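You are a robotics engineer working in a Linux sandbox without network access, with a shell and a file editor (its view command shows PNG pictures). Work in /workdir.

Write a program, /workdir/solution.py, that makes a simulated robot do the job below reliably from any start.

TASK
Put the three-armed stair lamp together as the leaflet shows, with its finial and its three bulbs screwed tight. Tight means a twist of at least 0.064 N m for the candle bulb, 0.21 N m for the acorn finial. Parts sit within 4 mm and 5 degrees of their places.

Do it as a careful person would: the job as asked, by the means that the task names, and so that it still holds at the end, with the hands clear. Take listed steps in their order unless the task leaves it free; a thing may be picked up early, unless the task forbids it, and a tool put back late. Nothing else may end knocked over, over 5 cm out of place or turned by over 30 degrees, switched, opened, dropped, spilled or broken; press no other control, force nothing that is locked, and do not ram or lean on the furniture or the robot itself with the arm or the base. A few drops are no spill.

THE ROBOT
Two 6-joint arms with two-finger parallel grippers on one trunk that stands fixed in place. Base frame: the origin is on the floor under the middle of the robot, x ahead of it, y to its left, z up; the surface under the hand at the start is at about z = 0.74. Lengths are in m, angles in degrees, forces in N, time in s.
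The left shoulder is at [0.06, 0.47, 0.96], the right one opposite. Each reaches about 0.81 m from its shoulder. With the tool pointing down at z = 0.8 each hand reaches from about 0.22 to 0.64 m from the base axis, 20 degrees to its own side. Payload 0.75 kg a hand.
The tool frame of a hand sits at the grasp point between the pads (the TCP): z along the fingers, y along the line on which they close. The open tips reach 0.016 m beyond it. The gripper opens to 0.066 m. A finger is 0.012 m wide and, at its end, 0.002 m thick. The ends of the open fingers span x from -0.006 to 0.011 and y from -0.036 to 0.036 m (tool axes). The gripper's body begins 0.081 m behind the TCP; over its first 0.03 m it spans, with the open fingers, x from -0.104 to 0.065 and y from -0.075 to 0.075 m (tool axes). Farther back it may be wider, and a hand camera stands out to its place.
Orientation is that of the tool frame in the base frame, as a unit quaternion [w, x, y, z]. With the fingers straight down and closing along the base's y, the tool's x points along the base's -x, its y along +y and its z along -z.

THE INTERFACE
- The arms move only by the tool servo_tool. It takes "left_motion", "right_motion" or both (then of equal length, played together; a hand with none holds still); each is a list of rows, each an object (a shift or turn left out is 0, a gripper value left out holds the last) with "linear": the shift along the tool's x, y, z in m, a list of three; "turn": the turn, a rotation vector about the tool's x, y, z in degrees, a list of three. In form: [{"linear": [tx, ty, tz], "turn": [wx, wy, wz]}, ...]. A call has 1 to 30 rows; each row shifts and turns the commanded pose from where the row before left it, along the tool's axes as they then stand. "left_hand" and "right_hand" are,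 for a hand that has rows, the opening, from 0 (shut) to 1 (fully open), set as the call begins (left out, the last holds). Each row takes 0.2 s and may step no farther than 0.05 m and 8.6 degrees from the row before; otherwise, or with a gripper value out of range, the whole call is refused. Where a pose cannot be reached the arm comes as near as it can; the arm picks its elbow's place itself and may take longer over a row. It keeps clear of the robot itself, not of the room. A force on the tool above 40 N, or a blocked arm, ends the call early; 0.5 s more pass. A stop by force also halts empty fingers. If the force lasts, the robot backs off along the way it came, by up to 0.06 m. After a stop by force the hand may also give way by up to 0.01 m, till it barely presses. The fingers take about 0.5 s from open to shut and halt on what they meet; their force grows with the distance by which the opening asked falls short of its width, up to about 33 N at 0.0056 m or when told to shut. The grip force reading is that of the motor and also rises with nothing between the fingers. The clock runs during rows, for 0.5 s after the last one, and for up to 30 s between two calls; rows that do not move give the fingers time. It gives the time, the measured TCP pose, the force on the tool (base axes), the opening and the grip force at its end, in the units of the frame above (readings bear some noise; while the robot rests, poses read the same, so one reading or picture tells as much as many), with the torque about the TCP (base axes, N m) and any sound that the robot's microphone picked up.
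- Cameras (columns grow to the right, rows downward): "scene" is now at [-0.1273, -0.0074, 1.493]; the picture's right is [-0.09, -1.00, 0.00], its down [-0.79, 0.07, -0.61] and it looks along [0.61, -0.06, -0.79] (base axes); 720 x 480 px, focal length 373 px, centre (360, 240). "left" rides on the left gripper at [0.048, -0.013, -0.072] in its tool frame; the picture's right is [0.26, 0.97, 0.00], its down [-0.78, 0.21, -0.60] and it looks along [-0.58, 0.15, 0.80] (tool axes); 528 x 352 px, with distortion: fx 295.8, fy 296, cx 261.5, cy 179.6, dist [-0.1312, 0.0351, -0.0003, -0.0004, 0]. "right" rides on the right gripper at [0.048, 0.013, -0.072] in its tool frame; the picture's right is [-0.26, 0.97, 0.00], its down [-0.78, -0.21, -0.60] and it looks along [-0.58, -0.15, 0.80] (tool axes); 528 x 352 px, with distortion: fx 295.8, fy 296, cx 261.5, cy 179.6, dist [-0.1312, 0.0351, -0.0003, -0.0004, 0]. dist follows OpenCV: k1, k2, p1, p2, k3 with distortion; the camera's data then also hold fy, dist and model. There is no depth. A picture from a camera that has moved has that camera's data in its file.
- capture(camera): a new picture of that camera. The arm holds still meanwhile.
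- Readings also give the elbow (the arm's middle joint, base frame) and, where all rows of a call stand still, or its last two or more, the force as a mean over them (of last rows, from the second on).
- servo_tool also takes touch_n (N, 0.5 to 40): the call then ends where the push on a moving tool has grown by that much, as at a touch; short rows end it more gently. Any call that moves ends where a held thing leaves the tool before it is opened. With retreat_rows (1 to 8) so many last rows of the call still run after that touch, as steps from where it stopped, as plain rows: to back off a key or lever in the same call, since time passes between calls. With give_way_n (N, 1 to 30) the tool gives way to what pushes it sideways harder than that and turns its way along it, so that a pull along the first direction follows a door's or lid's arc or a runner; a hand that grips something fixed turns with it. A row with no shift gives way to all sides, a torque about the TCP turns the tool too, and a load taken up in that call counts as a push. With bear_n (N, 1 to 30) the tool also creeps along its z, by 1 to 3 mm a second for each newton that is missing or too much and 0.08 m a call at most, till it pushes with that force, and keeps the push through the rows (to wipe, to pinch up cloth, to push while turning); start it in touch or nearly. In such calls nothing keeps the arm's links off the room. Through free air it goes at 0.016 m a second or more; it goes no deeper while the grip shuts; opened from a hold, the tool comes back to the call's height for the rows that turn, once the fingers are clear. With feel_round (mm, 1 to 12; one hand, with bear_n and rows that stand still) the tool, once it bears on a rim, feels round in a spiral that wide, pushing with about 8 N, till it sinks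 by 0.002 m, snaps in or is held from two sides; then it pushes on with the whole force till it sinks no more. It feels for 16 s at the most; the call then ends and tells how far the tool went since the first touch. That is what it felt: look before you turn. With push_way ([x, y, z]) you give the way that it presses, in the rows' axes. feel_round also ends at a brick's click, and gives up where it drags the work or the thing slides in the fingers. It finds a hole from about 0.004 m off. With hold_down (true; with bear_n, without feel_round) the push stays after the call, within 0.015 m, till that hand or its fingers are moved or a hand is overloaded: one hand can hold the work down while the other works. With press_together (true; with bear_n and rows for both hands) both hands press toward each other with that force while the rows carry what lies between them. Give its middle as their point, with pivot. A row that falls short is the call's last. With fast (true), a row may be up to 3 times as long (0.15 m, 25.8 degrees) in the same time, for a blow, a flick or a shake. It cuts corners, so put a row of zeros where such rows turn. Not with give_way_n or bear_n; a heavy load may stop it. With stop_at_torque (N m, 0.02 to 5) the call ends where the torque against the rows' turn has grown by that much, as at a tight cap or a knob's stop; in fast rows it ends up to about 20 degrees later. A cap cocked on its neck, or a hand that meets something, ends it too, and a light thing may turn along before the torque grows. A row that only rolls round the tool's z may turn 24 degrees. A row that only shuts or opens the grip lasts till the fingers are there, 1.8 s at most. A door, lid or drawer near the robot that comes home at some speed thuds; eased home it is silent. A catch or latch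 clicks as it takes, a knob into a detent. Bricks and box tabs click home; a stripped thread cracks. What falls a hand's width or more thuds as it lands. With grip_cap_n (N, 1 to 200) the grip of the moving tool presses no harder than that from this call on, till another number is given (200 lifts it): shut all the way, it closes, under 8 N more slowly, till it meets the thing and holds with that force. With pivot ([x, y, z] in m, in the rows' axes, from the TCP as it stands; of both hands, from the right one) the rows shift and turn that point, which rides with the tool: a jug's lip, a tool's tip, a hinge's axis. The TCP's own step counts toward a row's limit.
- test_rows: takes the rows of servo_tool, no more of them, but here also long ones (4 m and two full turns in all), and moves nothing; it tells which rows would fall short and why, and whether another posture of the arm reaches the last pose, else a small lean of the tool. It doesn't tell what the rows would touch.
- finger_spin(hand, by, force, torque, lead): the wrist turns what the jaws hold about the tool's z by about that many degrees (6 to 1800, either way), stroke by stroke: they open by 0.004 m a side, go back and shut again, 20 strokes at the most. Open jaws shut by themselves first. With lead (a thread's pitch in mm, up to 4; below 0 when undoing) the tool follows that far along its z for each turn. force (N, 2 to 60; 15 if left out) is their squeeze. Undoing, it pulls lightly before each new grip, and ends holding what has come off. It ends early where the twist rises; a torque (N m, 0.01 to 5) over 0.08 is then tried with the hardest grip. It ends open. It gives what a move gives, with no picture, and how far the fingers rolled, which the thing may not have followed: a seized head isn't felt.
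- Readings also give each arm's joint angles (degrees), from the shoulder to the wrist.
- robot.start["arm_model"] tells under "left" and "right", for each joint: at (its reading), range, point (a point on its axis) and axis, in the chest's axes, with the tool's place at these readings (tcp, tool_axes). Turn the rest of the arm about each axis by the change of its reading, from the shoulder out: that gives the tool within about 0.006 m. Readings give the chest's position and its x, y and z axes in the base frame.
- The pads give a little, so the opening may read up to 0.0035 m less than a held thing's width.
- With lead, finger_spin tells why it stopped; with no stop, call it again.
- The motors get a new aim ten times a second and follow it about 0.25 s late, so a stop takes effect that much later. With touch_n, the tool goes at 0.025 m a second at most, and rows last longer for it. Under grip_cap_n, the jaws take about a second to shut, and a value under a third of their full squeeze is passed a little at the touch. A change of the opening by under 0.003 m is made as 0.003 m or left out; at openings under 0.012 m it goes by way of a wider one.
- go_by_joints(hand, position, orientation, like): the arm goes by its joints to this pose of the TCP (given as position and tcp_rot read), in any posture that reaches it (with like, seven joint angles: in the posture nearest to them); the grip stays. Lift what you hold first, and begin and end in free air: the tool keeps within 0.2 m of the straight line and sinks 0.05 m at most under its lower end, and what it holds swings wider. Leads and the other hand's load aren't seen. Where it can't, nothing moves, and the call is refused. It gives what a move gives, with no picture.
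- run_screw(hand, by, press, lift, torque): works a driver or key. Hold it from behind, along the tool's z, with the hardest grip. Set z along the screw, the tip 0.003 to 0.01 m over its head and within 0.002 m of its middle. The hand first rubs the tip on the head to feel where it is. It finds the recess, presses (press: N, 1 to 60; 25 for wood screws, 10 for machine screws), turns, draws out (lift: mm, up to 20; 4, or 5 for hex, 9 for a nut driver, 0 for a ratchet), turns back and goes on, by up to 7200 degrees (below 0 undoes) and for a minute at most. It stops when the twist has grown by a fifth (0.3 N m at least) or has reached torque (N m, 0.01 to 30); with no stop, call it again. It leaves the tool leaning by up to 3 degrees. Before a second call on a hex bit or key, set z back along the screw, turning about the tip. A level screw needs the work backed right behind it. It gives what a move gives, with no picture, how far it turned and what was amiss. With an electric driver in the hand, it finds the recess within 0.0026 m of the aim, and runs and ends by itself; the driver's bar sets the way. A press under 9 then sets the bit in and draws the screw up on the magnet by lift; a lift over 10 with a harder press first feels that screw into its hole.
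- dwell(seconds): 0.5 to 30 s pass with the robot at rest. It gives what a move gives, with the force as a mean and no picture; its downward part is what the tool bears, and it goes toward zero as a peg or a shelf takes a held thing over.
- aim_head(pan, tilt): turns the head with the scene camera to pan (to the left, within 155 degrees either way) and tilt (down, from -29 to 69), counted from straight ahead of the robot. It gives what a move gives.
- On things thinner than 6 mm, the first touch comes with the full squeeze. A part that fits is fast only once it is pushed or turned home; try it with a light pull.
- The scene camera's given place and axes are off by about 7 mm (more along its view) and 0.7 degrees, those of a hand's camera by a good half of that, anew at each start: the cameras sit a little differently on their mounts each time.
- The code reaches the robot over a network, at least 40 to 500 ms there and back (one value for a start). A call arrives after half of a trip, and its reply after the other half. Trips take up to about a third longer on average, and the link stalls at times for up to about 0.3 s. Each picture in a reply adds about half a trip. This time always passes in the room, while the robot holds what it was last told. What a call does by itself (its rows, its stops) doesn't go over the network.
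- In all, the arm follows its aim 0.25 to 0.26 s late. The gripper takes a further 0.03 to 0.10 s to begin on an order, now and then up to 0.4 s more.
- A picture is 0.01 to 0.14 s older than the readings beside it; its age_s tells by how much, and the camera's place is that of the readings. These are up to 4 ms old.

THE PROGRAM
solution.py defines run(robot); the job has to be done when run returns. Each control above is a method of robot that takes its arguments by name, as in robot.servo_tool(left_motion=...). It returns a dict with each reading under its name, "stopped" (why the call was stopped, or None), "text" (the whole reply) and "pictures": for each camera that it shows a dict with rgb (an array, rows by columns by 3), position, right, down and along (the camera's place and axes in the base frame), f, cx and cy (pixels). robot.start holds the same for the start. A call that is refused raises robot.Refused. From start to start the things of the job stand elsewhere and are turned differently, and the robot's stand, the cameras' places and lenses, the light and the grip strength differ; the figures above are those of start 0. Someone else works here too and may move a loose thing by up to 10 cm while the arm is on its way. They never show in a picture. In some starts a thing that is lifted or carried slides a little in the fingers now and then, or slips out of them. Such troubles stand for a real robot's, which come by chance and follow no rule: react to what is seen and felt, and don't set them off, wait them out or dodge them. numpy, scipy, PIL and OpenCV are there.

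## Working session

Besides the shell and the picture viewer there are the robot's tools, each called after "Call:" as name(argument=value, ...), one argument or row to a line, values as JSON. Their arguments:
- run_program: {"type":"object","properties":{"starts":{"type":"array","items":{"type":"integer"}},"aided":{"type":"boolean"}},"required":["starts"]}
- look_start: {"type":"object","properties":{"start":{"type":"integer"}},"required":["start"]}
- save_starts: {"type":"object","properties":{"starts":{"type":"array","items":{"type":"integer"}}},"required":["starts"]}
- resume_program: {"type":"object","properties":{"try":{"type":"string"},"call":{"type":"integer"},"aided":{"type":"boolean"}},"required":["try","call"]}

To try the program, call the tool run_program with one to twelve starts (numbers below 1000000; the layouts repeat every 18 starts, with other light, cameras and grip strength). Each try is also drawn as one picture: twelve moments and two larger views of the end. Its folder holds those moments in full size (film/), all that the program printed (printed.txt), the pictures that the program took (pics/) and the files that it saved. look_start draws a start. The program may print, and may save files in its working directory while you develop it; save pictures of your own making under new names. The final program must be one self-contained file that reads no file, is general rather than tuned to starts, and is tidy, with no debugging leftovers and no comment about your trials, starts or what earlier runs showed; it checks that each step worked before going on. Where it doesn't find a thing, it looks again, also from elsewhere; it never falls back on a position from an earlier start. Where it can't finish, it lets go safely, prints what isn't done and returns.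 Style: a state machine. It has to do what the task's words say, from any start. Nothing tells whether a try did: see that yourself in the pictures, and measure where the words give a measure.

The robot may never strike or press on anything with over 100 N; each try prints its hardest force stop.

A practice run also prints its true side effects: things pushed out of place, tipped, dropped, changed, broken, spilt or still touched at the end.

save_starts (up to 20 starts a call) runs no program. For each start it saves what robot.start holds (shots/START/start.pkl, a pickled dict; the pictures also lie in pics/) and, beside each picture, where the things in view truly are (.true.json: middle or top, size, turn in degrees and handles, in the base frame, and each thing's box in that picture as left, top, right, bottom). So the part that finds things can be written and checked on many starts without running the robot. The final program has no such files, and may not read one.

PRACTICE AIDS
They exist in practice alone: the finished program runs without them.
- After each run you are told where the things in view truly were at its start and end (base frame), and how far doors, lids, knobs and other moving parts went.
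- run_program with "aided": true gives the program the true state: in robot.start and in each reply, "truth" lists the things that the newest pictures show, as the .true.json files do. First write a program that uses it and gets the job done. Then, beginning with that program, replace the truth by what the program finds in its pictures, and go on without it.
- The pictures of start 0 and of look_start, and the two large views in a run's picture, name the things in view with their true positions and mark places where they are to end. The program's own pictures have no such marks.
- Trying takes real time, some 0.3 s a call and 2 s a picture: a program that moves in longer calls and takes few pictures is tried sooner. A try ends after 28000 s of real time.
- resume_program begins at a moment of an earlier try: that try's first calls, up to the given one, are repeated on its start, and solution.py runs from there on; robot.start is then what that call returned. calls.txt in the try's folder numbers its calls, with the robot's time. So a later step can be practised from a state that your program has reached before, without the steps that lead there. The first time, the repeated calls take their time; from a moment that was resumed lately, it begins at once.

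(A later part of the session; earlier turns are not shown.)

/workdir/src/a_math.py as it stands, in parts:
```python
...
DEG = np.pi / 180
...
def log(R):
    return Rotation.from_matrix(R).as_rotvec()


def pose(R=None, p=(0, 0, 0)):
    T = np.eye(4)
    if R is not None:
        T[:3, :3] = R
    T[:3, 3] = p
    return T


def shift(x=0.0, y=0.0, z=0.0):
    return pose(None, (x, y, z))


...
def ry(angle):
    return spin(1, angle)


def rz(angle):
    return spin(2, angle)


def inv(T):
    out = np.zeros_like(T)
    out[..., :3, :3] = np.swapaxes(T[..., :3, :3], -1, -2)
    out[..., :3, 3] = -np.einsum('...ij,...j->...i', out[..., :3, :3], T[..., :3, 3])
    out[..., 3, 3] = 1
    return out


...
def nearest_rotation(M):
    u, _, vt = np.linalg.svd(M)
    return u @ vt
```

```bash
cd /workdir && cat dev/geo.py dev/G.json dev/col0.py dev/cal.py dev/bot0.py dev/c6.py
```

```text
# parametric geometry for calibration (mm)
G=dict(
 foot=dict(r1=70,z1=4,r2=67,z2=9,r3=56,z3=15,r4=54,z4=19,r5=26,z5=30,r6=13,z6=44,r7=15,z7=49,r8=12,z8=54,r9=28,z9=61,hr=36,h0=66,h1=92,rod=4,p0=11,p1=28,pw=8.5,nw=5,nz=78),
 cover=dict(z1=2.5,r2=30,z2=7,r3=11,z3=17,r4=11.5,z4=22,r5=10,hole=4.5),
 column=dict(r0=13,z1=6,r2=9,z2=12,r3=13.5,z3=33,r4=9,z4=49,r5=13,z5=55,r6=13,hole=4.5),
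 finial=dict(r4=14.5,r0=11,z1=3,r2=8,z2=7,r3=12.5,z3=11,z4=18,r5=12.5,z5=27,r6=7,z6=34,hole=4),
 bulb=dict(r4=13.5,r0=3,z1=2,r1=5,z2=14,r2=7.5,r3=11,z3=23,z4=35,r5=12.5,z5=48,r6=8,z6=62,r7=3,z7=72),
 shade=dict(r0=20,z1=8,r1=20.5,r2=25,z2=18,r3=28,z3=35,r4=27.5,z4=55,r5=27,z5=68,r6=29,wall=2),
 arm=dict(bx0=-96,bx1=-80,bw=8,bz0=-46,bz1=-26,tr=4,tz=-33,x1=-62,x2=-38,z2=-60,x3=-18,z3=-62,x4=-3,z4=-50,cr=26,c0=-36,c1=-25,cb=-42,sr=9,hole=5.5,cw=1.5,cf=-34,cq=10),
 bholder=dict(hy=60,hr=5.5),
 aholder=dict(t=8,px=80,py=-50,ow=15,iw=9,h=35,sy=10,sw=6,sh=12))
def solids(n,g):
    g=type('g',(),g)
    if n=='foot':
        S=[Lathe([(0,0),(70,0),(70,g.z1),(g.r3,g.z3),(g.r5,g.z5),(g.r6,g.z6),(g.r7,g.z7),(g.r8,g.z8),(g.r9,g.z9),(g.hr,g.h0),(g.hr,g.h1),(0,g.h1)],BRASS,sides=64)]
        for k in range(3):
            T=rz(k*2*np.pi/3+SLOT0)
            S+=[Block((g.p0,g.p1),(-g.pw,g.pw),(g.h0+3,g.h1),BRASS,T,True),Block((g.p1-2,g.hr),(-g.nw,g.nw),(g.nz,g.h1),BRASS,T,True)]
            S+=[Block((g.p0,g.p1),(-g.pw,g.pw),(g.h1-1,g.h1+30),BRASS,T,True),Block((g.p1-2,g.hr+20),(-g.nw,g.nw),(g.nz,g.h1+30),BRASS,T,True)]
        return S+[Lathe([(0,g.h1-2),(g.rod,g.h1-2),(g.rod,186.5),(g.rod-1,188),(0,188)],STEEL)]
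    if n=='cover': return [Lathe([(g.hole,0),(39,0),(39,g.z1),(g.r2,g.z2),(g.r3,g.z3),(g.r4,g.z4),(g.r5,28),(g.hole,28)],BRASS,sides=64)]
    if n=='column': return [Lathe([(g.hole,0),(g.r0,0),(g.r0,g.z1),(g.r2,g.z2),(g.r3,g.z3),(g.r4,g.z4),(g.r5,g.z5),(g.r6,60),(g.hole,60)],BROWN)]
    if n=='finial': return [Lathe([(0,12),(g.hole,12),(g.hole,0),(g.r0,0),(g.r0,g.z1),(g.r2,g.z2),(g.r3,g.z3),(g.r4,g.z4),(g.r5,g.z5),(g.r6,g.z6),(0,38)],BRASS)]
    if n=='bulb': return [Lathe([(0,0),(3.5,0),(5.4,1.6),(5.4,g.z2+1),(0,g.z2+1)],STEEL),Lathe([(0,g.z2),(g.r2,g.z2),(g.r3,g.z3),(g.r4,g.z4),(g.r5,g.z5),(g.r6,g.z6),(g.r7,g.z7),(0,74)],WHITE)]
    if n=='shade':
        o=[(g.r0,0),(g.r1,g.z1),(g.r2,g.z2),(g.r3,g.z3),(g.r4,g.z4),(g.r5,g.z5),(g.r6,80)]
        return [Lathe(o+[(r-g.wall,z) for r,z in o[::-1]],WHITE)]
    if n=='arm':
        return [Block((g.bx0,g.bx1),(-g.bw,g.bw),(g.bz0,g.bz1),BRASS)]+tube([(g.bx1-2,g.tz),(g.x1,g.tz),(g.x2,g.z2),(g.x3,g.z3),(g.x4,g.z4),(0,g.cb)],g.tr,BRASS)+[
          Lathe([(0,g.cb),(5,g.cb),(g.cq,g.c0-1.5),(g.cr,g.c0),(g.cr,g.c1),(g.cr-g.cw,g.c1),(g.cr-g.cw,g.cf),(0,g.cf)],BRASS),
          Lathe([(0,g.cf-1),(g.sr,g.cf-1),(g.sr,0),(g.hole,0),(g.hole,-15),(0,-15)],WHITE)]
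    if n=='bholder':
        S=[Block((-100,100),(-22,22),(0,20),WOOD)]
        for k in(-1,0,1):
            b=Lathe([(0,5),(g.hr,5),(g.hr,20),(0,20)],WOOD,shift(k*g.hy*MM)); S.append(Bore(b))
        return S
    if n=='aholder':
        S=[Block((-118,118),(-69,69),(0,g.t),WOOD)]
        for k in(-1,0,1):
            T=shift(k*g.px*MM)
            S+=[Block((-g.ow,g.ow),(g.py-g.ow,g.py+g.ow),(g.t-1,g.h),WOOD,T),Block((-g.iw,g.iw),(g.py-g.iw,g.py+g.iw),(g.t+5,g.h),WOOD,T,True),Block((-g.iw,g.iw),(g.py-g.iw,g.py+g.iw),(g.t+5,g.h+9),WOOD,T,True),Block((-g.sw,g.sw),(g.sy-g.sw,g.sy+g.sw),(g.t-1,g.sh),WOOD,T)]
        return S
SLOT0=np.pi/2
class Bore:
    hollow=True
    def __init__(s,l): s.l=l; s.T=l.T; s.material=l.material
    def edges(s):
        r,z=s.l.outline[2]; a=2*np.pi*steps(2*np.pi*r,least=16); d=np.c_[np.cos(a),np.sin(a),0*a]
        return edge_rows(d*r+[0,0,z],np.cross(UP,d),UP,-d,1,1)
    def distance(s,p):
        p=apply(inv(s.T),p); return np.maximum(np.hypot(p[:,0],p[:,1])-s.l.outline[2][0],s.l.outline[0][1]-p[:,2])
{"foot": {"r1": 69.648, "z1": 7.111, "r2": 70.154, "z2": 7.054, "r3": 56.025, "z3": 15.414, "r4": 55.713, "z4": 15.785, "r5": 21.89, "z5": 25.556, "r6": 14.781, "z6": 38.378, "r7": 14.295, "z7": 47.762, "r8": 12.381, "z8": 54.245, "r9": 29.12, "z9": 54.925, "hr": 37.888, "h0": 61.116, "h1": 87.317, "rod": 3.821, "p0": 12.72, "p1": 28.695, "pw": 8.006, "nw": 4.786, "nz": 75.366}, "cover": {"z1": 4.481, "r2": 30.027, "z2": 7.052, "r3": 12.391, "z3": 14.954, "r4": 12.696, "z4": 24.328, "r5": 10.892, "hole": 4.303}, "column": {"r0": 13.864, "z1": 3.396, "r2": 9.49, "z2": 10.432, "r3": 12.648, "z3": 33.971, "r4": 8.513, "z4": 50.572, "r5": 13.043, "z5": 55.749, "r6": 13.837, "hole": 4.334}, "finial": {"r4": 14.402, "r0": 9.71, "z1": 3.832, "r2":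 6.556, "z2": 5.824, "r3": 13.346, "z3": 10.052, "z4": 17.453, "r5": 12.934, "z5": 26.122, "r6": 7.976, "z6": 33.667, "hole": 4.257}, "bulb": {"r4": 13.463, "r0": 2.626, "z1": 0.964, "r1": 4.298, "z2": 13.623, "r2": 7.924, "r3": 12.303, "z3": 23.294, "z4": 35.658, "r5": 12.863, "z5": 43.695, "r6": 8.833, "z6": 60.388, "r7": 2.009, "z7": 71.619}, "shade": {"r0": 22.803, "z1": 9.978, "r1": 23.328, "r2": 27.54, "z2": 22.441, "r3": 29.01, "z3": 34.174, "r4": 28.584, "z4": 53.248, "r5": 27.187, "z5": 64.873, "r6": 29.546, "wall": 2.692}, "arm": {"bx0": -95.972, "bx1": -80.333, "bw": 7.797, "bz0": -50.706, "bz1": -29.876, "tr": 4.087, "tz": -35.356, "x1": -60.48, "x2": -42.015, "z2": -58.629, "x3": -16.269, "z3": -59.781, "x4": -1.096, "z4": -51.706, "cr": 26.829, "c0": -30.039, "c1": -21.345, "cb": -39.535, "sr": 10.565, "hole": 6.341, "cw": 1.81, "cf": -29.026, "cq": 10.564}, "bholder": {"hy": 57.728, "hr": 6.426}, "aholder": {"t": 6.715, "px": 79.991, "py": -49.768, "ow": 15.138, "iw": 9.039, "h": 34.062, "sy": 9.245, "sw": 6.087, "sh": 11.396}}def material_shares(colour):
    r,g,b=cv2.split(colour+np.float32(0.03))
    A,B,Lm=np.log(r/g),np.log(b/g),np.log(g)
    def G_(a,b_,l,sa,sb,sl): return np.exp(-.5*(((A-a)/sa)**2+((B-b_)/sb)**2+((Lm-l)/sl)**2))/(sa*sb*sl)
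    P=np.zeros(A.shape+(7,),np.float32)
    P[...,GREEN]=G_(0,0,-.1,.04,.06,.4)*3
    P[...,BRASS]=G_(.42,-.85,-.3,.15,.35,.6)+G_(.15,-.3,.4,.08,.2,.15)*.1
    P[...,WOOD]=G_(.42,-.35,-.2,.08,.12,.4)*.5
    P[...,WHITE]=G_(.12,.1,.25,.05,.08,.3)
    P[...,BROWN]=G_(.75,-.3,-1.7,.2,.3,.4)*.3
    P[...,BLACK]=G_(.1,.15,-1.3,.07,.1,.45)
    P/=P.sum(2,keepdims=True)+1e-3
    P[...,STEEL]=1-P[...,GREEN]-.5*P[...,BRASS]
    w=P[...,BRASS]+P[...,WOOD]
    P[...,BRASS]=P[...,BRASS]+.4*P[...,WOOD]; P[...,WOOD]=P[...,WOOD]+.4*(w-P[...,WOOD])
    return P
import sys,pickle,time,json,os
sys.path.insert(0,'/workdir/dev')
from mont import mont
for f in('src/a_math.py','src/c_solid.py','dev/geo.py','dev/col0.py','src/e_view.py'): exec(open('/workdir/'+f).read())
np.set_printoptions(precision=3,suppress=True,linewidth=200)
if os.path.exists('/workdir/dev/G.json'):
    for n,g in json.load(open('/workdir/dev/G.json')).items(): G[n].update({k:v for k,v in g.items() if k in G[n]})
def build(): return {n:Shape(solids(n,G[n]),(2 if n in('aholder','bholder') else 1.5 if n=='foot' else 1)*MM) for n in G}
SH=build()
NM={'lamp foot':'foot','lamp arm':'arm','fluted shade':'shade','hub cover':'cover','turned column':'column','candle bulb':'bulb','acorn finial':'finial','bulb holder':'bholder','arm holder':'aholder'}
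def camT(pic): return pose(nearest_rotation(np.array([pic['right'],pic['down'],pic['along']]).T),pic['position'])
def readT(e,h):
    q=e['read'][h+'_tcp_rot']; return pose(Rotation.from_quat([q[1],q[2],q[3],q[0]]).as_matrix(),e['read'][h+'_position'])
def darkmask(v):
    m=(cv2.blur(v.share[...,BLACK],(5,5))>.5).astype(np.uint8); m=cv2.morphologyEx(m,cv2.MORPH_OPEN,np.ones((9,9),np.uint8))
    n,lab,st,_=cv2.connectedComponentsWithStats(m); m=np.isin(lab,[i for i in range(1,n) if st[i,4]>5000]).astype(np.uint8)
    v.hidden=cv2.dilate(m,np.ones((7,7),np.uint8))
def draw(v,items,scale=2,crop=None,flip=True,found=False):
    im=cv2.resize(v.rgb,None,fx=scale,fy=scale,interpolation=cv2.INTER_CUBIC)
    for sh,T in items:
        c=Contour(v,sh,T,[o for o in items if o[1] is not T],spacing=2)
        for p,r in zip(v.pixels(apply(T,c.point)),c.rim): 
            x,y=np.rint((p+.5)*scale-.5).astype(int); im[max(y,0):y+1+(scale>2),max(x,0):x+1+(scale>2)]=(255,0,255) if r else (0,255,255)
    if crop is not None: x0,y0,x1,y1=(np.array(crop)*scale).astype(int); im=im[max(y0,0):y1,max(x0,0):x1]
    return np.ascontiguousarray(im[::-1,::-1]) if flip else im
def truth_items(tr,lying=False):
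    out=[]
    for t in tr:
        n=NM.get(t['name'])
        if n is None: continue
        c=np.array(t['centre']); Z=rz(t['yaw']*DEG)
        if n=='arm':
            if t['tilt']>5: continue
            T=shift(*c)@Z@ry(t['tilt']*DEG*ARMT)@shift(*-SH[n].centre)
        elif n in('bulb','finial'): continue
        else: T=shift(c[0],c[1],.74)@Z
        out.append([n,T])
    return out
ARMT=1
def alltruth(L):
    tr={}
    for e in L:
        for t in e['truth']: tr[(t['name'],tuple(np.round(t['centre'],2)))]=t
    return list(tr.values())
def contours(v,items,spacing=3):
    out=[]
    its=[(SH[n],T) for n,T in items]
    for k,(sh,T) in enumerate(its):
        pc=apply(inv(v.T)@T,sh.centre)
        if pc[2]<-.05 or pc[2]>.6: continue
        near=[o for o in its if o[1] is not T and norm(o[1][:3,3]-T[:3,3])<.25]
        c=Contour(v,sh,T,near,spacing)
        if len(c.point)>3: out.append((k,c))
    return out
def skew(p): return np.array([[0,-p[2],p[1]],[p[2],0,-p[0]],[-p[1],p[0],0]])
def adj(T):
    A=np.zeros((6,6)); A[:3,:3]=A[3:,3:]=T[:3,:3]; A[3:,:3]=skew(T[:3,3])@T[:3,:3]; return A
def fitcams(vs,tools,items,reaches,prior=(.1,.02),offs=None):
    # shared offset in tool frame for all views
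    X=np.eye(4); base=[v.T.copy() for v in vs]
    for it,reach in enumerate(reaches):
        if it%2==0: CS=[contours(v,items,max(3,reach/3)) for v in vs]
        for cs in CS:
            for k,c in cs: c.search(items[k][1],reach)
        for _ in range(2):
            H=np.diag([1/prior[0]**2]*3+[1/prior[1]**2]*3); g=-H@untwist(X)
            for v,Tt,cs in zip(vs,tools,CS):
                for k,c in cs:
                    r=c.misses(items[k][1]); J=-c.slopes(items[k][1])@adj(Tt)
                    w=c.weight/(1+(r/(reach/3))**2)/9
                    H+=J.T@(J*w[:,None]); g-=J.T@(w*r)
            X=twist(np.linalg.solve(H,g))@X
            for v,Tt,B in zip(vs,tools,base): v.T=Tt@X@inv(Tt)@B
    return X,np.linalg.inv(H),CS
def score(v,items):
    cs=contours(v,items); n=0;s=0
    for k,c in cs: c.search(items[k][1],3); s+=c.support(items[k][1])*len(c.point); n+=len(c.point)
    return s/max(n,1),n
def multistart(v,Tt,items,tries=((0,0,0),(0,3,0),(0,-3,0),(3,0,0),(-3,0,0))):
    T0=v.T.copy(); best=None
    for t in tries:
        W=Tt@shift(0,0,-.1)
        v.T=W@twist(np.r_[np.array(t)*DEG,0,0,0])@inv(W)@T0
        fitcams([v],[Tt],items,[20,20,14,14,9,9,6,6,4,4,3,3],(.03,.008))
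        s=score(v,items)
        if best is None or s[0]>best[0][0]: best=(s,v.T.copy())
    v.T=best[1]; return best[0]
class Bot:
    def __init__(s,robot):
        s.r=robot; s.last=robot.start; s.log=[]; s.verbose=True
        s.cmd={h:s.pose(h) for h in('left','right')}
    def pose(s,h): return np.array(s.last[h+'_position']),q2R(s.last[h+'_tcp_rot'])
    def rows(s,h,p,R,step=0.04,ang=8):
        p0,R0=s.cmd[h]
        rv=Rot.from_matrix(R0.T@R).as_rotvec()
        n=int(max(1,np.ceil(np.linalg.norm(p-p0)/step),np.ceil(np.degrees(np.linalg.norm(rv))/ang)))
        out=[];Rc=R0
        for i in range(n):
            out.append({'linear':(Rc.T@(p-p0)/n).tolist(),'turn':(np.degrees(rv)/n).tolist()})
            Rc=Rc@Rot.from_rotvec(rv/n).as_matrix()
        return out
    def show(s,h,tag=''):
        p,R=s.cmd[h]; pm,Rm=s.pose(h)
        if s.verbose: print(tag,h,'t',s.last['time'],'cmd',p,'err',((pm-p)*1000).round(1),np.degrees(Rot.from_matrix(Rm@R.T).as_rotvec()).round(1),'F',s.last[h+'_contact_force'],'M',s.last[h+'_moment'],'w',s.last[h+'_grip_width'],s.last[h+'_finger_force'],s.last['stopped'] or '')
    def move(s,h,p,R=None,step=0.04,grip=None,ang=8,**kw):
        p=np.array(p,float)
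        if R is None: R=s.cmd[h][1]
        rows=s.rows(h,p,R,step,ang)
        if grip is not None: kw[h+'_hand']=grip
        for i in range(0,len(rows),30):
            s.last=s.r.servo_tool(**{h+'_motion':rows[i:i+30]},**kw)
        s.cmd[h]=(p,R)
        s.show(h)
        return s.last
    def grip(s,h,g,n=3,**kw):
        s.last=s.r.servo_tool(**{h+'_motion':[{}]*n,h+'_hand':g},**kw); s.show(h,'grip')
    def cap(s,c,tag=''):
        r=s.r.capture(camera=c)
        s.log.append(dict(cam=c,tag=tag,pic=r['pictures'][c],truth=r.get('truth'),read={k:v for k,v in s.last.items() if k not in('pictures','truth','text','arm_model')},cmd=dict(s.cmd)))
        return r
    def save(s): pickle.dump(s.log,open('log.pkl','wb'))
def tool(yaw=0,pitch=0,roll=0):
    # yaw: direction the camera looks (deg), pitch: fingers swung toward that direction from straight down
    return Rz(np.radians(yaw))@Ry(-np.radians(pitch))@DOWN@Rz(np.radians(roll))
def jq(s,h): return np.radians(np.delete(s.last[h+'_joint angles'],2))
def goj(s,h,p,R,q=None):
    p=np.array(p,float)
    if q is None: q=ik(h,p,R)
    t=s.last['time']
    s.last=s.r.go_by_joints(hand=h,position=p.tolist(),orientation=R2q(R),like=np.insert(np.degrees(q),2,0).tolist())
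    s.cmd[h]=(p,R); s.show(h,'goj %.1f'%(s.last['time']-t))
    if np.abs(jq(s,h)-q).max()>.1: print('JOINTS',np.degrees(jq(s,h)),np.degrees(q),s.last['text'][:300])
Bot.goj=goj; Bot.jq=jq
exec(open('/workdir/dev/cal.py').read())
F=dict(b0=-24,b1=21,bi=2.5,bo=17,t0=-4,t1=6,to=2,ti=0)
def fsol(F,s):
    f=type('g',(),F); ys=lambda a,b:(a,b) if s>0 else (-b,-a)
    return [Wedge((f.b0,f.b1,*ys(f.bi,f.bo),-40),(f.t0,f.t1,*ys(f.ti,f.to),16),BLACK)]
def mount0(h):
    s=1 if h=='left' else -1
    return pose(nearest_rotation(np.array([[.256*s,.9667,0],[-.776,.2055*s,-.596],[-.576,.1528*s,.803]]).T),(.048,-.013*s,-.072))
S=[]
for i in range(18):
    s=pickle.load(open(f'shots/{i}/start.pkl','rb'))
    for h in('left','right'): S.append([h,mount0(h),[(View(s['pictures'][h],None),s[h+'_grip_width'])]])
for r in('005_start0','005_start18'):
    L=pickle.load(open(f'runs/{r}/log.pkl','rb'))
    for h,ii in(('left',(2,38,40,41)),('right',(23,25,42,43))): S.append([h,mount0(h),[(View(L[i]['pic'],None),L[i]['read'][h+'_grip_width']) for i in ii]])
keys=list(F)
for it,reach in enumerate([30,30,25,25,20,15,15,10,10,7,7,5,5,3,3,3,3]):
    FS={s:Shape(fsol(F,s)) for s in(1,-1)}; D={}
    for s in FS:
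        base=FS[s].raw_edges()[:,:3]; d=[]
        for k in keys:
            o=Shape.__new__(Shape); o.solids=fsol({**F,k:F[k]+1e-6},s); d.append(((o.raw_edges()[:,:3]-base)/1e-6)[FS[s].kept])
        D[s]=np.stack(d,2)
    N=6*len(S)+len(keys); H=np.zeros((N,N)); g=np.zeros(N); sup=[]
    for a,(h,M,vs) in enumerate(S):
        for v,w_ in vs:
            v.T=M
            for s in FS:
                T=shift(0,s*w_/2,0); c=Contour(v,FS[s],T,[(FS[-s],shift(0,-s*w_/2,0))]); c.search(T,reach); r=c.misses(T); J=c.slopes(T)
                ok=c.rim&(c.point[:,2]>(-.03 if w_>.05 else -.01))
                w=ok*c.weight/(1+(r/max(.6,reach/3))**2)/4; sup.append(np.mean(np.abs(r[ok])<1))
                JJ=np.hstack([-J@adj(v.T),np.einsum('ni,nik->nk',J[:,3:],D[s][c.index])]); ix=np.r_[6*a:6*a+6,N-len(keys):N]
                H[np.ix_(ix,ix)]+=JJ.T@(JJ*w[:,None]); g[ix]-=JJ.T@(w*r)
        ix=np.r_[6*a:6*a+6]; W=np.r_[[1/(.3*DEG)**2]*3,[1/.003**2]*3]*(1+reach); H[ix,ix]+=W; g[ix]-=W*untwist(inv(mount0(h))@M)
    for j,k in enumerate(keys): H[N-len(keys)+j,N-len(keys)+j]+=1e6 if k=='ti' and 0 else 1
    x=np.linalg.solve(H,g)
    for a in range(len(S)): S[a][1]=S[a][1]@twist(x[6*a:6*a+6])
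    for j,k in enumerate(keys): F[k]+=x[N-len(keys)+j]
print({k:round(float(v),2) for k,v in F.items()},np.mean(sup),np.min(sup))
X=np.array([np.r_[log(M[:3,:3]@mount0(h)[:3,:3].T)/DEG,(M-mount0(h))[:3,3]/MM] for h,M,_ in S]); print(X.mean(0),X.std(0),np.abs(X).max(0)); print(X[-4:],X[:2])
out=[]
for a,k in((-4,1),(-4,3),(-4,2),(-1,0),(-1,3),(11,0)):
    h,M,vs=S[a]; v,w_=vs[k]; v.T=M; out.append(draw(v,[(FS[s],shift(0,s*w_/2,0)) for s in FS],1))
mont(out,3,'tmp/a.png')
```

View /workdir/start0/pics/000_scene.png

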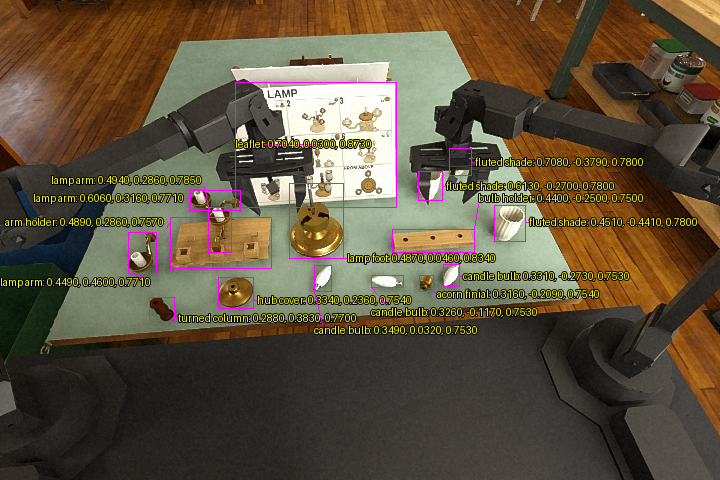

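```bash
cd /workdir && cat dev/mont.py dev/c5.py; python3 - <<'E'
import pickle
s=pickle.load(open('shots/0/start.pkl','rb'))
print(s.keys())
print(s['arm_model'])
print({k:(v if k!='rgb' else v.shape) for k,v in s['pictures']['left'].items()})
print({k:(v if k!='rgb' else v.shape) for k,v in s['pictures']['scene'].items()})
L=pickle.load(open('runs/005_start0/log.pkl','rb'))
print(len(L)); print([ (i,e['cam'],e['tag']) for i,e in enumerate(L)])
print(L[5]['truth'][:3])
E
ls runs/005_start0 runs/005_start0/film; cat runs/005_start0/calls.txt | head -5
```

```text
import sys,pickle,cv2,numpy as np
def mont(ims,cols,path,scale=1,labels=None):
    ims=[i.copy() for i in ims]
    if scale!=1: ims=[cv2.resize(i,None,fx=scale,fy=scale,interpolation=cv2.INTER_CUBIC if scale>1 else cv2.INTER_AREA) for i in ims]
    H=max(i.shape[0] for i in ims); W=max(i.shape[1] for i in ims)
    rows=(len(ims)+cols-1)//cols
    out=np.zeros((rows*H,cols*W,3),np.uint8)
    for k,i in enumerate(ims):
        if i.ndim==2: i=np.dstack([i]*3)
        if labels is not None: i=np.ascontiguousarray(i); cv2.putText(i,str(labels[k]),(3,14),0,0.5,(255,255,0),1)
        out[k//cols*H:k//cols*H+i.shape[0],k%cols*W:k%cols*W+i.shape[1]]=i
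    cv2.imwrite(path,out[:,:,::-1])
if __name__=='__main__':
    L=pickle.load(open(sys.argv[1],'rb')); idx=eval(sys.argv[2]); cols=int(sys.argv[3]); sc=float(sys.argv[4]) if len(sys.argv)>4 else 1
    mont([L[i]['pic']['rgb'] if L[i]['cam']=='scene' else L[i]['pic']['rgb'][::-1,::-1] for i in idx],cols,'tmp/a.png',sc,[f"{i} {L[i]['tag']}" for i in idx])
exec(open('/workdir/dev/cal.py').read())
from scipy.optimize import least_squares
st=pickle.load(open('dev/c3.pkl','rb'))
SIDE={'left':1,'right':-1}
def fkT(h,q):
    s=SIDE[h]
    return shift(.06,.47*s,.96)@rz(-s*q[0])@ry(q[1])@shift(.06,0,.3)@ry(q[2])@shift(0,0,.3)@rz(-s*q[3])@ry(q[4])@rz(-s*q[5])@shift(0,0,.2)
def frames(h,q):
    s=SIDE[h]; F=[]; T=shift(.06,.47*s,.96)
    for M,ax in((rz(-s*q[0]),(0,0,-s)),(ry(q[1]),(0,1,0)),(shift(.06,0,.3)@ry(q[2]),(0,1,0)),(shift(0,0,.3)@rz(-s*q[3]),(0,0,-s)),(ry(q[4]),(0,1,0)),(rz(-s*q[5]),(0,0,-s))):
        T=T@M; F.append((T,T[:3,:3]@ax))
    return F
def grav(h,q):
    F=frames(h,q); m=[(1,.8,(0.02,0,.2)),(2,.75,(0,0,.15)),(4,.2,(0,0,.04)),(5,.7,(-.01,0,.09))]
    return np.array([sum(np.cross(apply(F[k][0],c)-F[j][0][:3,3],[0,0,-9.81*w])@F[j][1] for k,w,c in m if k>=j) for j in range(6)])
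for runs in(('005_start0','004_start0'),('005_start18',)):
  Ls={r:pickle.load(open(f'runs/{r}/log.pkl','rb')) for r in runs}
  for h in('left','right'):
    D=[]
    for (r,i),T in st['cams'].items():
        if r in Ls and Ls[r][i]['cam']==h:
            e=Ls[r][i]; q=np.delete(e['read'][h+'_joint angles'],2)*DEG; Tt=readT(e,h)
            D.append((r,i,q,camT(e['pic']),T,grav(h,q)))
    C=inv(fkT(h,D[0][2]))@D[0][3]
    def res(x,mode):
        out=[]
        for r,i,q,Tr,T,g in D:
            dq=x[:6]+(x[12:18]*g if mode>0 else 0)+(x[18:24]*np.tanh(g/.05) if mode>1 else 0)
            P=twist(np.r_[x[24:27],x[27:30]]*(mode>2))@fkT(h,q+dq)@twist(x[6:12])@inv(fkT(h,q))@Tr
            W=shift(0,0,.15); d=untwist(inv(P@W)@T@W); out.append(d/([.2*DEG]*3+[.7*MM]*3))
        return np.r_[np.concatenate(out),x[:6]/.05,x[6:9]/.05,x[9:12]/.006,x[12:18]/.01,x[18:24]/.01,x[24:27]/.01,x[27:]/.005]
    for mode in(0,1,2,3):
        s=least_squares(res,np.zeros(30),args=(mode,),loss='soft_l1',x_scale=.01); r=res(s.x,mode)[:6*len(D)].reshape(-1,6)*([.2]*3+[.7]*3)
        print(runs[0],h,mode,len(D),'rms',np.sqrt((r**2).mean(0)).round(2),'dq',(s.x[:6]/DEG).round(1),'mount',(s.x[6:9]/DEG).round(1),(s.x[9:12]/MM).round(1),*([(s.x[12:18]/DEG).round(2)] if mode else []),*([(s.x[18:24]/DEG).round(2)] if mode>1 else []),*([(s.x[24:27]/DEG).round(2),(s.x[27:]/MM).round(1)] if mode>2 else []))
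dict_keys(['stopped', 'text', 'time', 'left_position', 'left_tcp_rot', 'left_contact_force', 'left_moment', 'left_grip_width', 'left_finger_force', 'left_joint angles', 'left_elbow', 'right_position', 'right_tcp_rot', 'right_contact_force', 'right_moment', 'right_grip_width', 'right_finger_force', 'right_joint angles', 'right_elbow', 'chest position', 'chest axes', 'head pan, tilt', 'pictures', 'arm_model'])
{'left': {'at': [53.4, 24.26, 0.0, 63.9, 0.08, 93.25, 53.17], 'range': [[-175.0, 175.0], [-104.0, 70.0], [0.0, 0.0], [2.0, 178.0], [-175.0, 175.0], [-105.0, 126.0], [-175.0, 175.0]], 'point': [[0.06, 0.47, -0.048], [0.06, 0.47, 0.0], [0.06, 0.47, 0.0], [0.1659, 0.3274, 0.249], [0.285, 0.167, 0.2554], [0.3446, 0.0867, 0.2587], [0.343, 0.0887, 0.1539]], 'axis': [[0.0, 0.0, -1.0], [0.8028, 0.5962, 0.0], [0.0, 0.0, 0.0], [0.8028, 0.5962, 0.0], [-0.5959, 0.8024, -0.0321], [0.8029, 0.5962, -0.0015], [0.0158, -0.0189, 0.9997]], 'slides': [False, False, False, False, False, False, False], 'tcp': [0.3415, 0.0905, 0.059], 'tool_axes': [[-0.9999, 0.0032, 0.0151], [0.0035, 0.9998, 0.0188], [-0.0151, 0.0189, -0.9997]]}, 'right': {'at': [40.29, 6.72, 0.0, 93.42, -0.01, 81.03, 40.03], 'range': [[-175.0, 175.0], [-104.0, 70.0], [0.0, 0.0], [2.0, 178.0], [-175.0, 175.0], [-105.0, 126.0], [-175.0, 175.0]], 'point': [[0.06, -0.47, -0.048], [0.06, -0.47, 0.0], [0.06, -0.47, 0.0], [0.1319, -0.409, 0.291], [0.2821, -0.2817, 0.2557], [0.3571, -0.2181, 0.2381], [0.3555, -0.2195, 0.1334]], 'axis': [[0.0, 0.0, 1.0], [-0.6467, 0.7628, 0.0], [0.0, 0.0, 0.0], [-0.6467, 0.7628, 0.0], [0.7508, 0.6366, -0.1762], [-0.6467, 0.7627, -0.0002], [-0.0156, -0.0135, -0.9998]], 'slides': [False, False, False, False, False, False, False], 'tcp': [0.3541, -0.2208, 0.0384], 'tool_axes': [[-0.9999, -0.0036, 0.0148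], [-0.0038, 0.9999, -0.0134], [-0.0148, -0.0135, -0.9998]]}}
{'position': array([0.2945, 0.0761, 1.0912]), 'right': array([-0.2532,  0.9672,  0.0216]), 'down': array([0.7862, 0.1928, 0.5872]), 'along': array([ 0.5637,  0.1657, -0.8092]), 'f': 295.8, 'cx': 261.5, 'cy': 179.6, 'fy': 296.0, 'dist': array([-0.1312,  0.0351, -0.0003, -0.0004,  0.    ]), 'model': 'radial', 'age_s': 0.037, 'rgb': (352, 528, 3)}
{'position': array([-0.1273, -0.0074,  1.493 ]), 'right': array([-0.0921, -0.9957,  0.    ]), 'down': array([-0.7854,  0.0726, -0.6148]), 'along': array([ 0.6122, -0.0566, -0.7887]), 'f': 372.8, 'cx': 360.0, 'cy': 240.0, 'age_s': 0.039, 'rgb': (480, 720, 3)}
44
[(0, 'scene', ''), (1, 'left', 'column'), (2, 'left', 'arm'), (3, 'left', 'arm'), (4, 'left', 'arm'), (5, 'left', 'arm'), (6, 'left', 'arm'), (7, 'left', 'armH'), (8, 'left', 'armH'), (9, 'left', 'armH'), (10, 'left', 'armH'), (11, 'left', 'arm3'), (12, 'left', 'arm3'), (13, 'left', 'cover'), (14, 'left', 'foot'), (15, 'left', 'foot'), (16, 'left', 'foot'), (17, 'left', 'foot'), (18, 'left', 'foot'), (19, 'left', 'foot'), (20, 'left', 'high'), (21, 'left', 'high'), (22, 'left', 'high'), (23, 'right', 'bH'), (24, 'right', 'bH'), (25, 'right', 'shade'), (26, 'right', 'shade'), (27, 'right', 'shade'), (28, 'right', 'shade'), (29, 'right', 'shade'), (30, 'right', 'high'), (31, 'right', 'foot'), (32, 'right', 'foot'), (33, 'right', 'high'), (34, 'right', 'grip'), (35, 'scene', ''), (36, 'right', 'grip'), (37, 'scene', ''), (38, 'left', 'open'), (39, 'right', 'grip'), (40, 'left', 'shut'), (41, 'left', 'half'), (42, 'right', 'shut'), (43, 'right', 'half')]
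[{'name': 'lamp foot', 'centre': [0.487, 0.046, 0.834], 'size': [0.14, 0.14, 0.188], 'yaw': 165.0, 'tilt': 0, 'foot_top_z': [0.74, 0.928]}, {'name': 'lamp arm', 'centre': [0.449, 0.46, 0.771], 'size': [0.122, 0.052, 0.066], 'yaw': -177.0, 'tilt': 0, 'foot_top_z': [0.738, 0.805]}, {'name': 'fluted shade', 'centre': [0.613, -0.27, 0.78], 'size': [0.06, 0.057, 0.08], 'yaw': 29.0, 'tilt': 0, 'foot_top_z': [0.74, 0.82]}]
runs/005_start0:
calls.txt
film
film.png
log.pkl
pics
printed.txt
solution.py

runs/005_start0/film:
00_0s.png
01_10s.png
02_26s.png
03_37s.png
04_49s.png
05_59s.png
06_76s.png
07_89s.png
08_101s.png
09_114s.png
10_129s.png
11_138s.png
1 1.8 s go_by_joints
2 3.2 s go_by_joints
3 3.4 s capture
4 5.0 s go_by_joints
5 6.2 s go_by_joints
```

```bash
cd /workdir && python3 dev/mont.py runs/005_start0/log.pkl "[1,3,5,8,13,15,17,19,23,25,27,31]" 3 1
```

```text
(no output)
```

View /workdir/tmp/a.png

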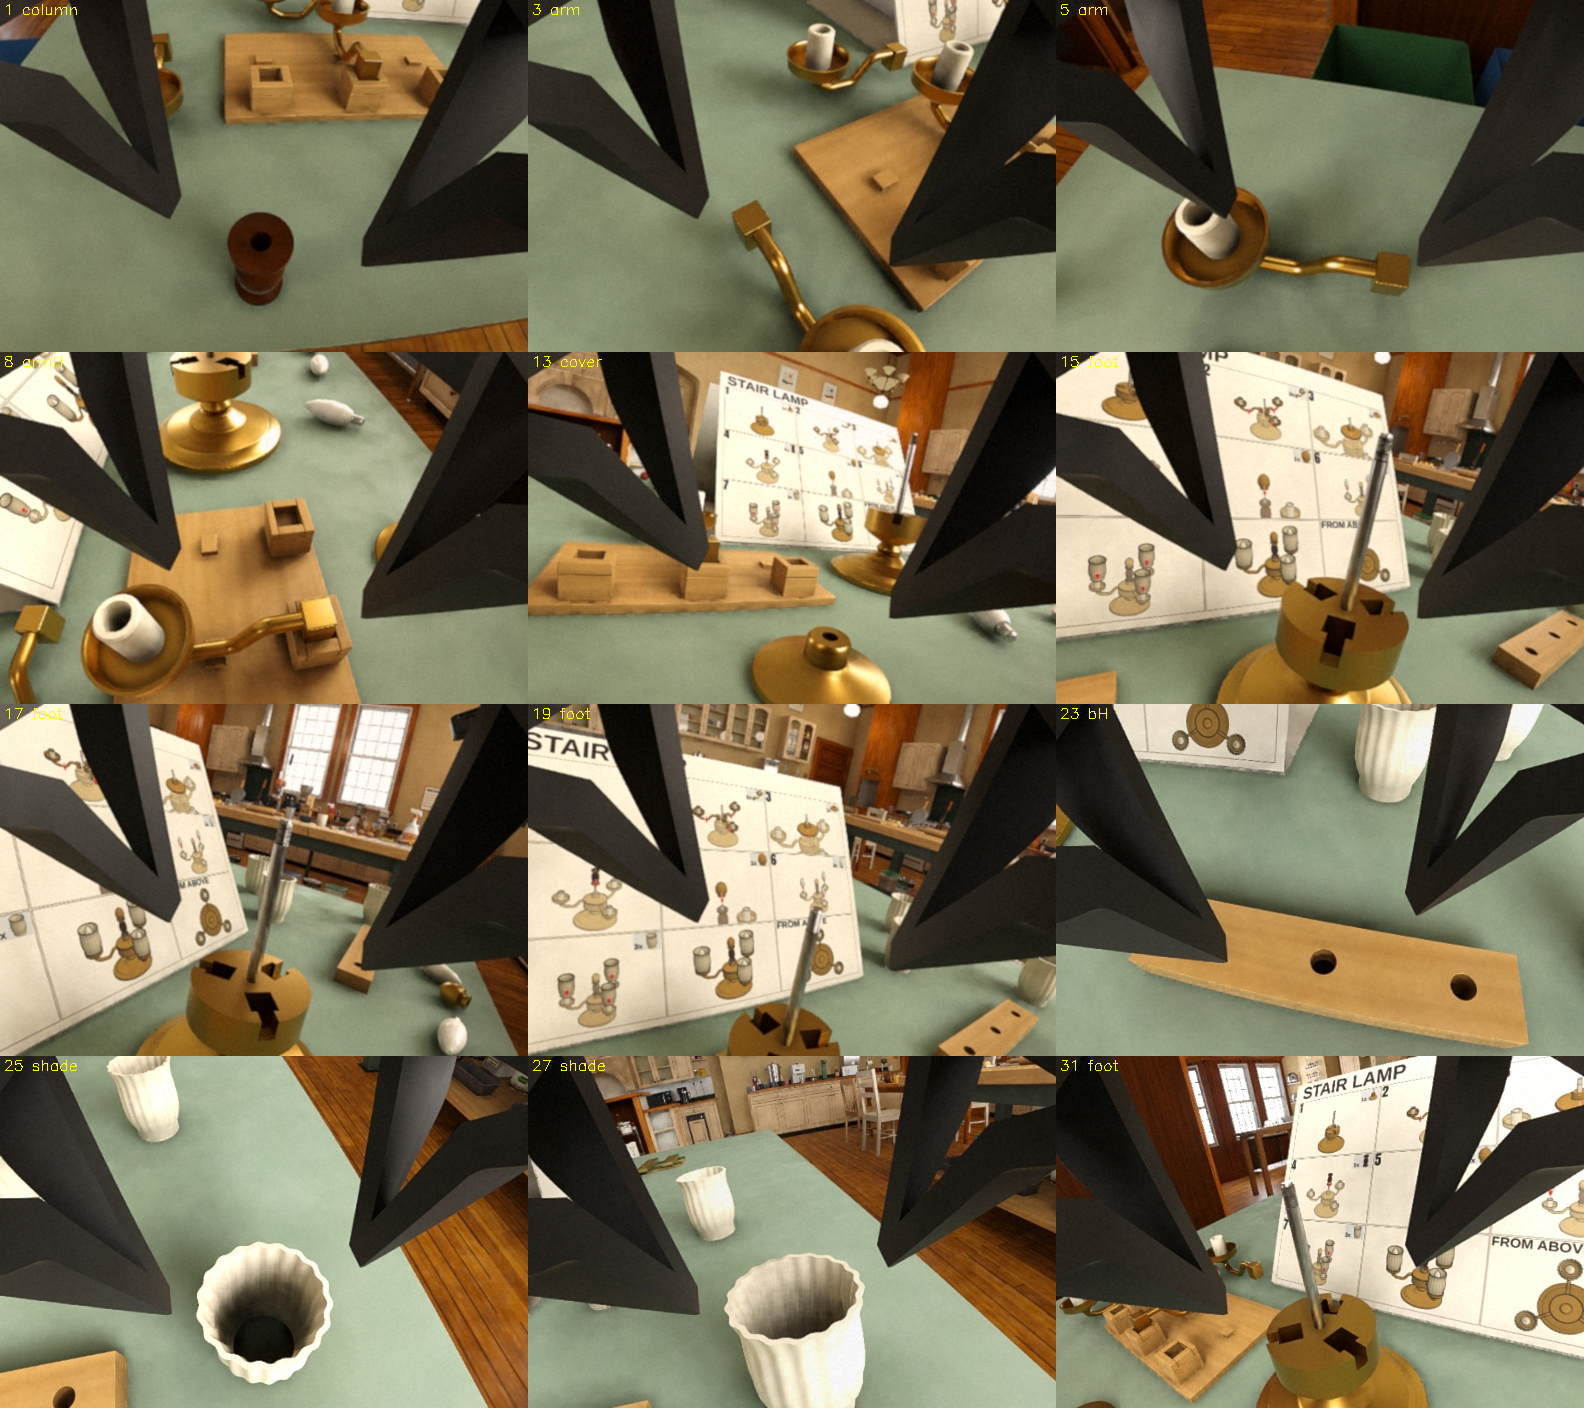

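```bash
cd /workdir && cat > dev/k1.py <<'E'
import pickle
exec(open('src/a_math.py').read()); exec(open('src/b_arm.py').read())
from scipy.optimize import least_squares
np.set_printoptions(precision=5,suppress=True,linewidth=200)
D=[]
for r in('005_start0','005_start18','004_start0'):
    for e in pickle.load(open(f'runs/{r}/log.pkl','rb')):
        if e['cam']!='scene': D.append((e['cam'],e['read'],e['pic']))
for i in range(18):
    s=pickle.load(open(f'shots/{i}/start.pkl','rb'))
    for h in('left','right'): D.append((h,s,s['pictures'][h]))
def fk(s,q,x):
    return shift(.06+x[0],(.47+x[1])*s,.96+x[2])@rz(-s*q[0])@ry(q[1])@shift(.06+x[3],0,.3+x[4])@ry(q[2])@shift(0,0,.3+x[5])@rz(-s*q[3])@ry(q[4])@rz(-s*q[5])@shift(x[6],x[7],.2+x[8])
def res(x): return np.concatenate([fk(1 if h=='left' else -1,np.delete(r[h+'_joint angles'],2)*DEG,x)[:3,3]-r[h+'_position'] for h,r,p in D])
s=least_squares(res,np.zeros(9)); print(s.x*1000,np.std(s.fun)*1000)
for hh in('left','right'):
  M=[]
  for h,r,p in D:
    if h!=hh: continue
    q=r[h+'_tcp_rot']; T=pose(Rotation.from_quat([q[1],q[2],q[3],q[0]]).as_matrix(),r[h+'_position'])
    M.append(inv(T)@pose(nearest_rotation(np.array([p['right'],p['down'],p['along']]).T),p['position']))
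  M=np.array(M); print(np.median(M,0),M.std(0)[:3]); print(log(nearest_rotation(np.median(M,0)[:3,:3]))/DEG)
for i in range(18):
    s=pickle.load(open(f'shots/{i}/start.pkl','rb'))
    print(i,s['chest position'],s['head pan, tilt'],np.round(s['pictures']['scene']['position'],3),s['pictures']['scene']['f'],s['pictures']['left']['f'],s['pictures']['left']['dist'][:2],s['arm_model']['left']['point'][1])
E
python3 dev/k1.py; ls shots/0/pics; python3 - <<'E'
import json
for i in range(18):
    t=json.load(open(f'/workdir/shots/{i}/pics/000_scene.true.json'))
    t=t['things'] if isinstance(t,dict) and 'things' in t else t
    f=lambda n:' '.join('(%d,%d)'%(round(x['centre'][0]*100),round(x['centre'][1]*100)) for x in t if x['name']==n)
    print(i,'F',f('lamp foot'),'BH',f('bulb holder'),'AH',f('arm holder'),'b',f('candle bulb'),'f',f('acorn finial'),'c',f('hub cover'),'k',f('turned column'),'a',f('lamp arm'),'s',f('fluted shade'))
E
```

```text
[ 0.07024 -0.0032  -0.05018 -0.46418  0.08702 -0.07505 -0.04571 -0.01722 -0.20592] 0.2593022436662288
[[ 0.25607 -0.77557 -0.57701  0.04835]
 [ 0.96666  0.20598  0.15207 -0.01286]
 [ 0.00113 -0.59661  0.80252 -0.07166]
 [ 0.       0.       0.       1.     ]] [[0.00275 0.00143 0.00164 0.00049]
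 [0.00073 0.00248 0.00224 0.00038]
 [0.00197 0.00159 0.00118 0.00044]]
[-31.11674 -24.02399  72.41477]
[[-0.25597 -0.77607 -0.57667  0.04783]
 [ 0.96668 -0.2054  -0.15293  0.01202]
 [ 0.00015 -0.59648  0.80262 -0.07295]
 [ 0.       0.       0.       1.     ]] [[0.0031  0.00124 0.00146 0.00063]
 [0.00082 0.00249 0.00245 0.00064]
 [0.00149 0.00147 0.00109 0.00039]]
[-25.66118 -33.36131 100.79567]
0 [0.0, -0.0001, 0.96] [-5.3, 52.1] [-0.127 -0.007  1.493] 372.8 295.8 [-0.1312  0.0351] [0.06, 0.47, 0.0]
1 [0.0003, -0.0, 0.96] [3.3, 44.6] [-0.12   0.005  1.504] 364.2 295.8 [-0.1312  0.0351] [0.06, 0.47, 0.0]
2 [0.0, -0.0001, 0.9599] [5.5, 45.2] [-0.12   0.008  1.503] 355.1 295.8 [-0.1312  0.0351] [0.06, 0.47, 0.0]
3 [0.0001, -0.0003, 0.9601] [3.7, 56.4] [-0.132  0.005  1.487] 357.3 295.8 [-0.1312  0.0351] [0.06, 0.47, 0.0]
4 [-0.0, -0.0001, 0.9601] [10.9, 55.9] [-0.131  0.015  1.486] 282.9 295.8 [-0.1312  0.0351] [0.06, 0.47, 0.0]
5 [-0.0, 0.0, 0.9601] [6.4, 51.5] [-0.127  0.009  1.494] 268.7 295.8 [-0.1312  0.0351] [0.06, 0.47, 0.0]
6 [-0.0001, 0.0001, 0.9602] [-6.4, 44.2] [-0.12  -0.01   1.504] 273.0 295.8 [-0.1312  0.0351] [0.06, 0.47, 0.0]
7 [-0.0, 0.0, 0.9601] [12.8, 58.7] [-0.136  0.016  1.484] 285.5 295.8 [-0.1312  0.0351] [0.06, 0.47, 0.0]
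8 [-0.0, -0.0001, 0.9599] [6.9, 52.9] [-0.128  0.01   1.492] 346.8 295.8 [-0.1312  0.0351] [0.06, 0.47, 0.0]
9 [-0.0, -0.0001, 0.96] [11.2, 48.7] [-0.125  0.016  1.498] 312.1 295.8 [-0.1312  0.0351] [0.06, 0.47, 0.0]
10 [-0.0001, 0.0, 0.9601] [9.8, 42.9] [-0.119  0.015  1.507] 306.5 295.8 [-0.1312  0.0351] [0.06, 0.47, 0.0]
11 [0.0, 0.0001, 0.96] [1.1, 45.0] [-0.12   0.002  1.503] 324.9 295.8 [-0.1312  0.0351] [0.06, 0.47, 0.0]
12 [0.0, 0.0001, 0.9601] [11.9, 54.7] [-0.132  0.016  1.489] 321.2 295.8 [-0.1312  0.0351] [0.06, 0.47, 0.0]
13 [-0.0001, -0.0, 0.9598] [-4.4, 52.0] [-0.127 -0.006  1.493] 366.0 295.8 [-0.1312  0.0351] [0.06, 0.47, 0.0]
14 [-0.0001, -0.0, 0.96] [-5.8, 53.2] [-0.129 -0.008  1.491] 322.1 295.8 [-0.1312  0.0351] [0.06, 0.47, 0.0]
15 [-0.0001, -0.0001, 0.96] [15.5, 44.4] [-0.122  0.023  1.504] 269.6 295.8 [-0.1312  0.0351] [0.06, 0.47, 0.0]
16 [-0.0001, -0.0, 0.96] [5.1, 55.3] [-0.131  0.007  1.488] 328.3 295.8 [-0.1312  0.0351] [0.06, 0.47, 0.0]
17 [-0.0001, 0.0001, 0.9602] [10.3, 62.7] [-0.141  0.012  1.479] 294.5 295.8 [-0.1312  0.0351] [0.06, 0.47, 0.0]
000_left.json
000_left.png
000_left.true.json
000_right.json
000_right.png
000_right.true.json
000_scene.json
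000_scene.png
000_scene.true.json
0 F (49,5) BH (44,-25) AH (49,29) b (35,3) (33,-12) (33,-27) f (32,-21) c (33,24) k (29,38) a (45,46) (49,29) (61,32) s (61,-27) (71,-38) (45,-44)
1 F (42,1) BH (44,-25) AH (46,30) b (34,-35) (51,-18) (32,-13) f (54,5) c (33,21) k (38,46) a (49,49) (61,32) (34,34) s (32,-25) (42,-48) (65,-29)
2 F (50,7) BH (44,-15) AH (49,28) b (36,-3) (30,-24) (30,8) f (58,-31) c (34,41) k (36,51) a (50,44) (51,30) (32,21) s (32,-11) (52,-21) (58,-11)
3 F (48,-6) BH (44,-25) AH (49,31) b (33,-8) (61,-32) (33,-36) f (62,-24) c (39,11) k (36,35) a (53,47) (50,31) (50,23) s (59,-44) (32,-21) (47,-44)
4 F (50,12) BH (44,-15) AH (47,42) b (37,-1) (36,-10) (46,-32) f (53,-17) c (33,31) k (43,26) a (53,59) (52,43) (39,54) s (53,-3) (33,-23) (60,-13)
5 F (51,11) BH (44,-20) AH (49,35) b (35,-24) (41,-2) (55,-36) f (32,-10) c (32,15) k (39,37) a (34,50) (49,50) (36,28) s (55,-23) (34,-34) (66,-25)
6 F (49,0) BH (44,-25) AH (51,30) b (32,-36) (53,-32) (33,-4) f (33,10) c (36,25) k (31,39) a (42,46) (58,42) (51,22) s (58,-20) (34,-21) (48,-45)
7 F (52,15) BH (49,-15) AH (54,40) b (41,-7) (43,2) (36,2) f (49,2) c (38,15) k (40,42) a (63,54) (41,30) (47,57) s (57,-5) (56,-31) (40,-15)
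8 F (44,14) BH (39,-15) AH (45,43) b (48,-21) (41,-28) (27,5) f (31,-17) c (29,31) k (31,50) a (54,52) (46,43) (45,35) s (30,-30) (43,-36) (58,-21)
9 F (50,7) BH (44,-25) AH (46,34) b (63,-23) (38,-9) (52,-33) f (31,-21) c (33,2) k (61,38) a (44,50) (47,34) (45,26) s (53,-13) (42,-42) (69,-34)
10 F (51,0) BH (49,-25) AH (51,34) b (48,-38) (60,-32) (41,-25) f (39,3) c (40,16) k (59,14) a (61,45) (55,28) (38,46) s (64,-41) (60,-16) (72,-27)
11 F (41,9) BH (44,-25) AH (50,32) b (48,-2) (46,-7) (74,-26) f (36,-20) c (35,27) k (29,9) a (50,47) (51,32) (50,24) s (36,-8) (55,-22) (35,-42)
12 F (41,8) BH (39,-20) AH (43,37) b (51,-36) (26,0) (49,-23) f (35,-36) c (29,35) k (28,25) a (43,54) (44,37) (54,48) s (26,-12) (58,-22) (29,-27)
13 F (49,11) BH (44,-20) AH (50,39) b (46,-4) (34,-7) (34,-16) f (46,-39) c (31,14) k (35,42) a (56,50) (35,28) (52,28) s (34,3) (33,-26) (56,-6)
14 F (48,0) BH (44,-25) AH (51,29) b (72,-29) (32,6) (33,-33) f (58,-23) c (35,25) k (33,43) a (52,42) (51,29) (52,20) s (52,-15) (52,-31) (35,-18)
15 F (45,7) BH (39,-20) AH (44,34) b (45,-5) (58,-20) (41,-37) f (38,-5) c (27,20) k (46,57) a (32,45) (45,34) (45,17) s (31,-9) (27,-31) (62,-35)
16 F (47,2) BH (44,-25) AH (49,30) b (65,-39) (55,-16) (31,-28) f (33,0) c (34,26) k (30,10) a (49,46) (53,26) (36,44) s (35,-12) (58,-27) (38,-40)
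17 F (38,-10) BH (44,-30) AH (48,27) b (33,-30) (60,-43) (37,-41) f (32,-21) c (33,7) k (33,16) a (49,42) (49,4) (48,19) s (51,-13) (71,-31) (56,-33)
```

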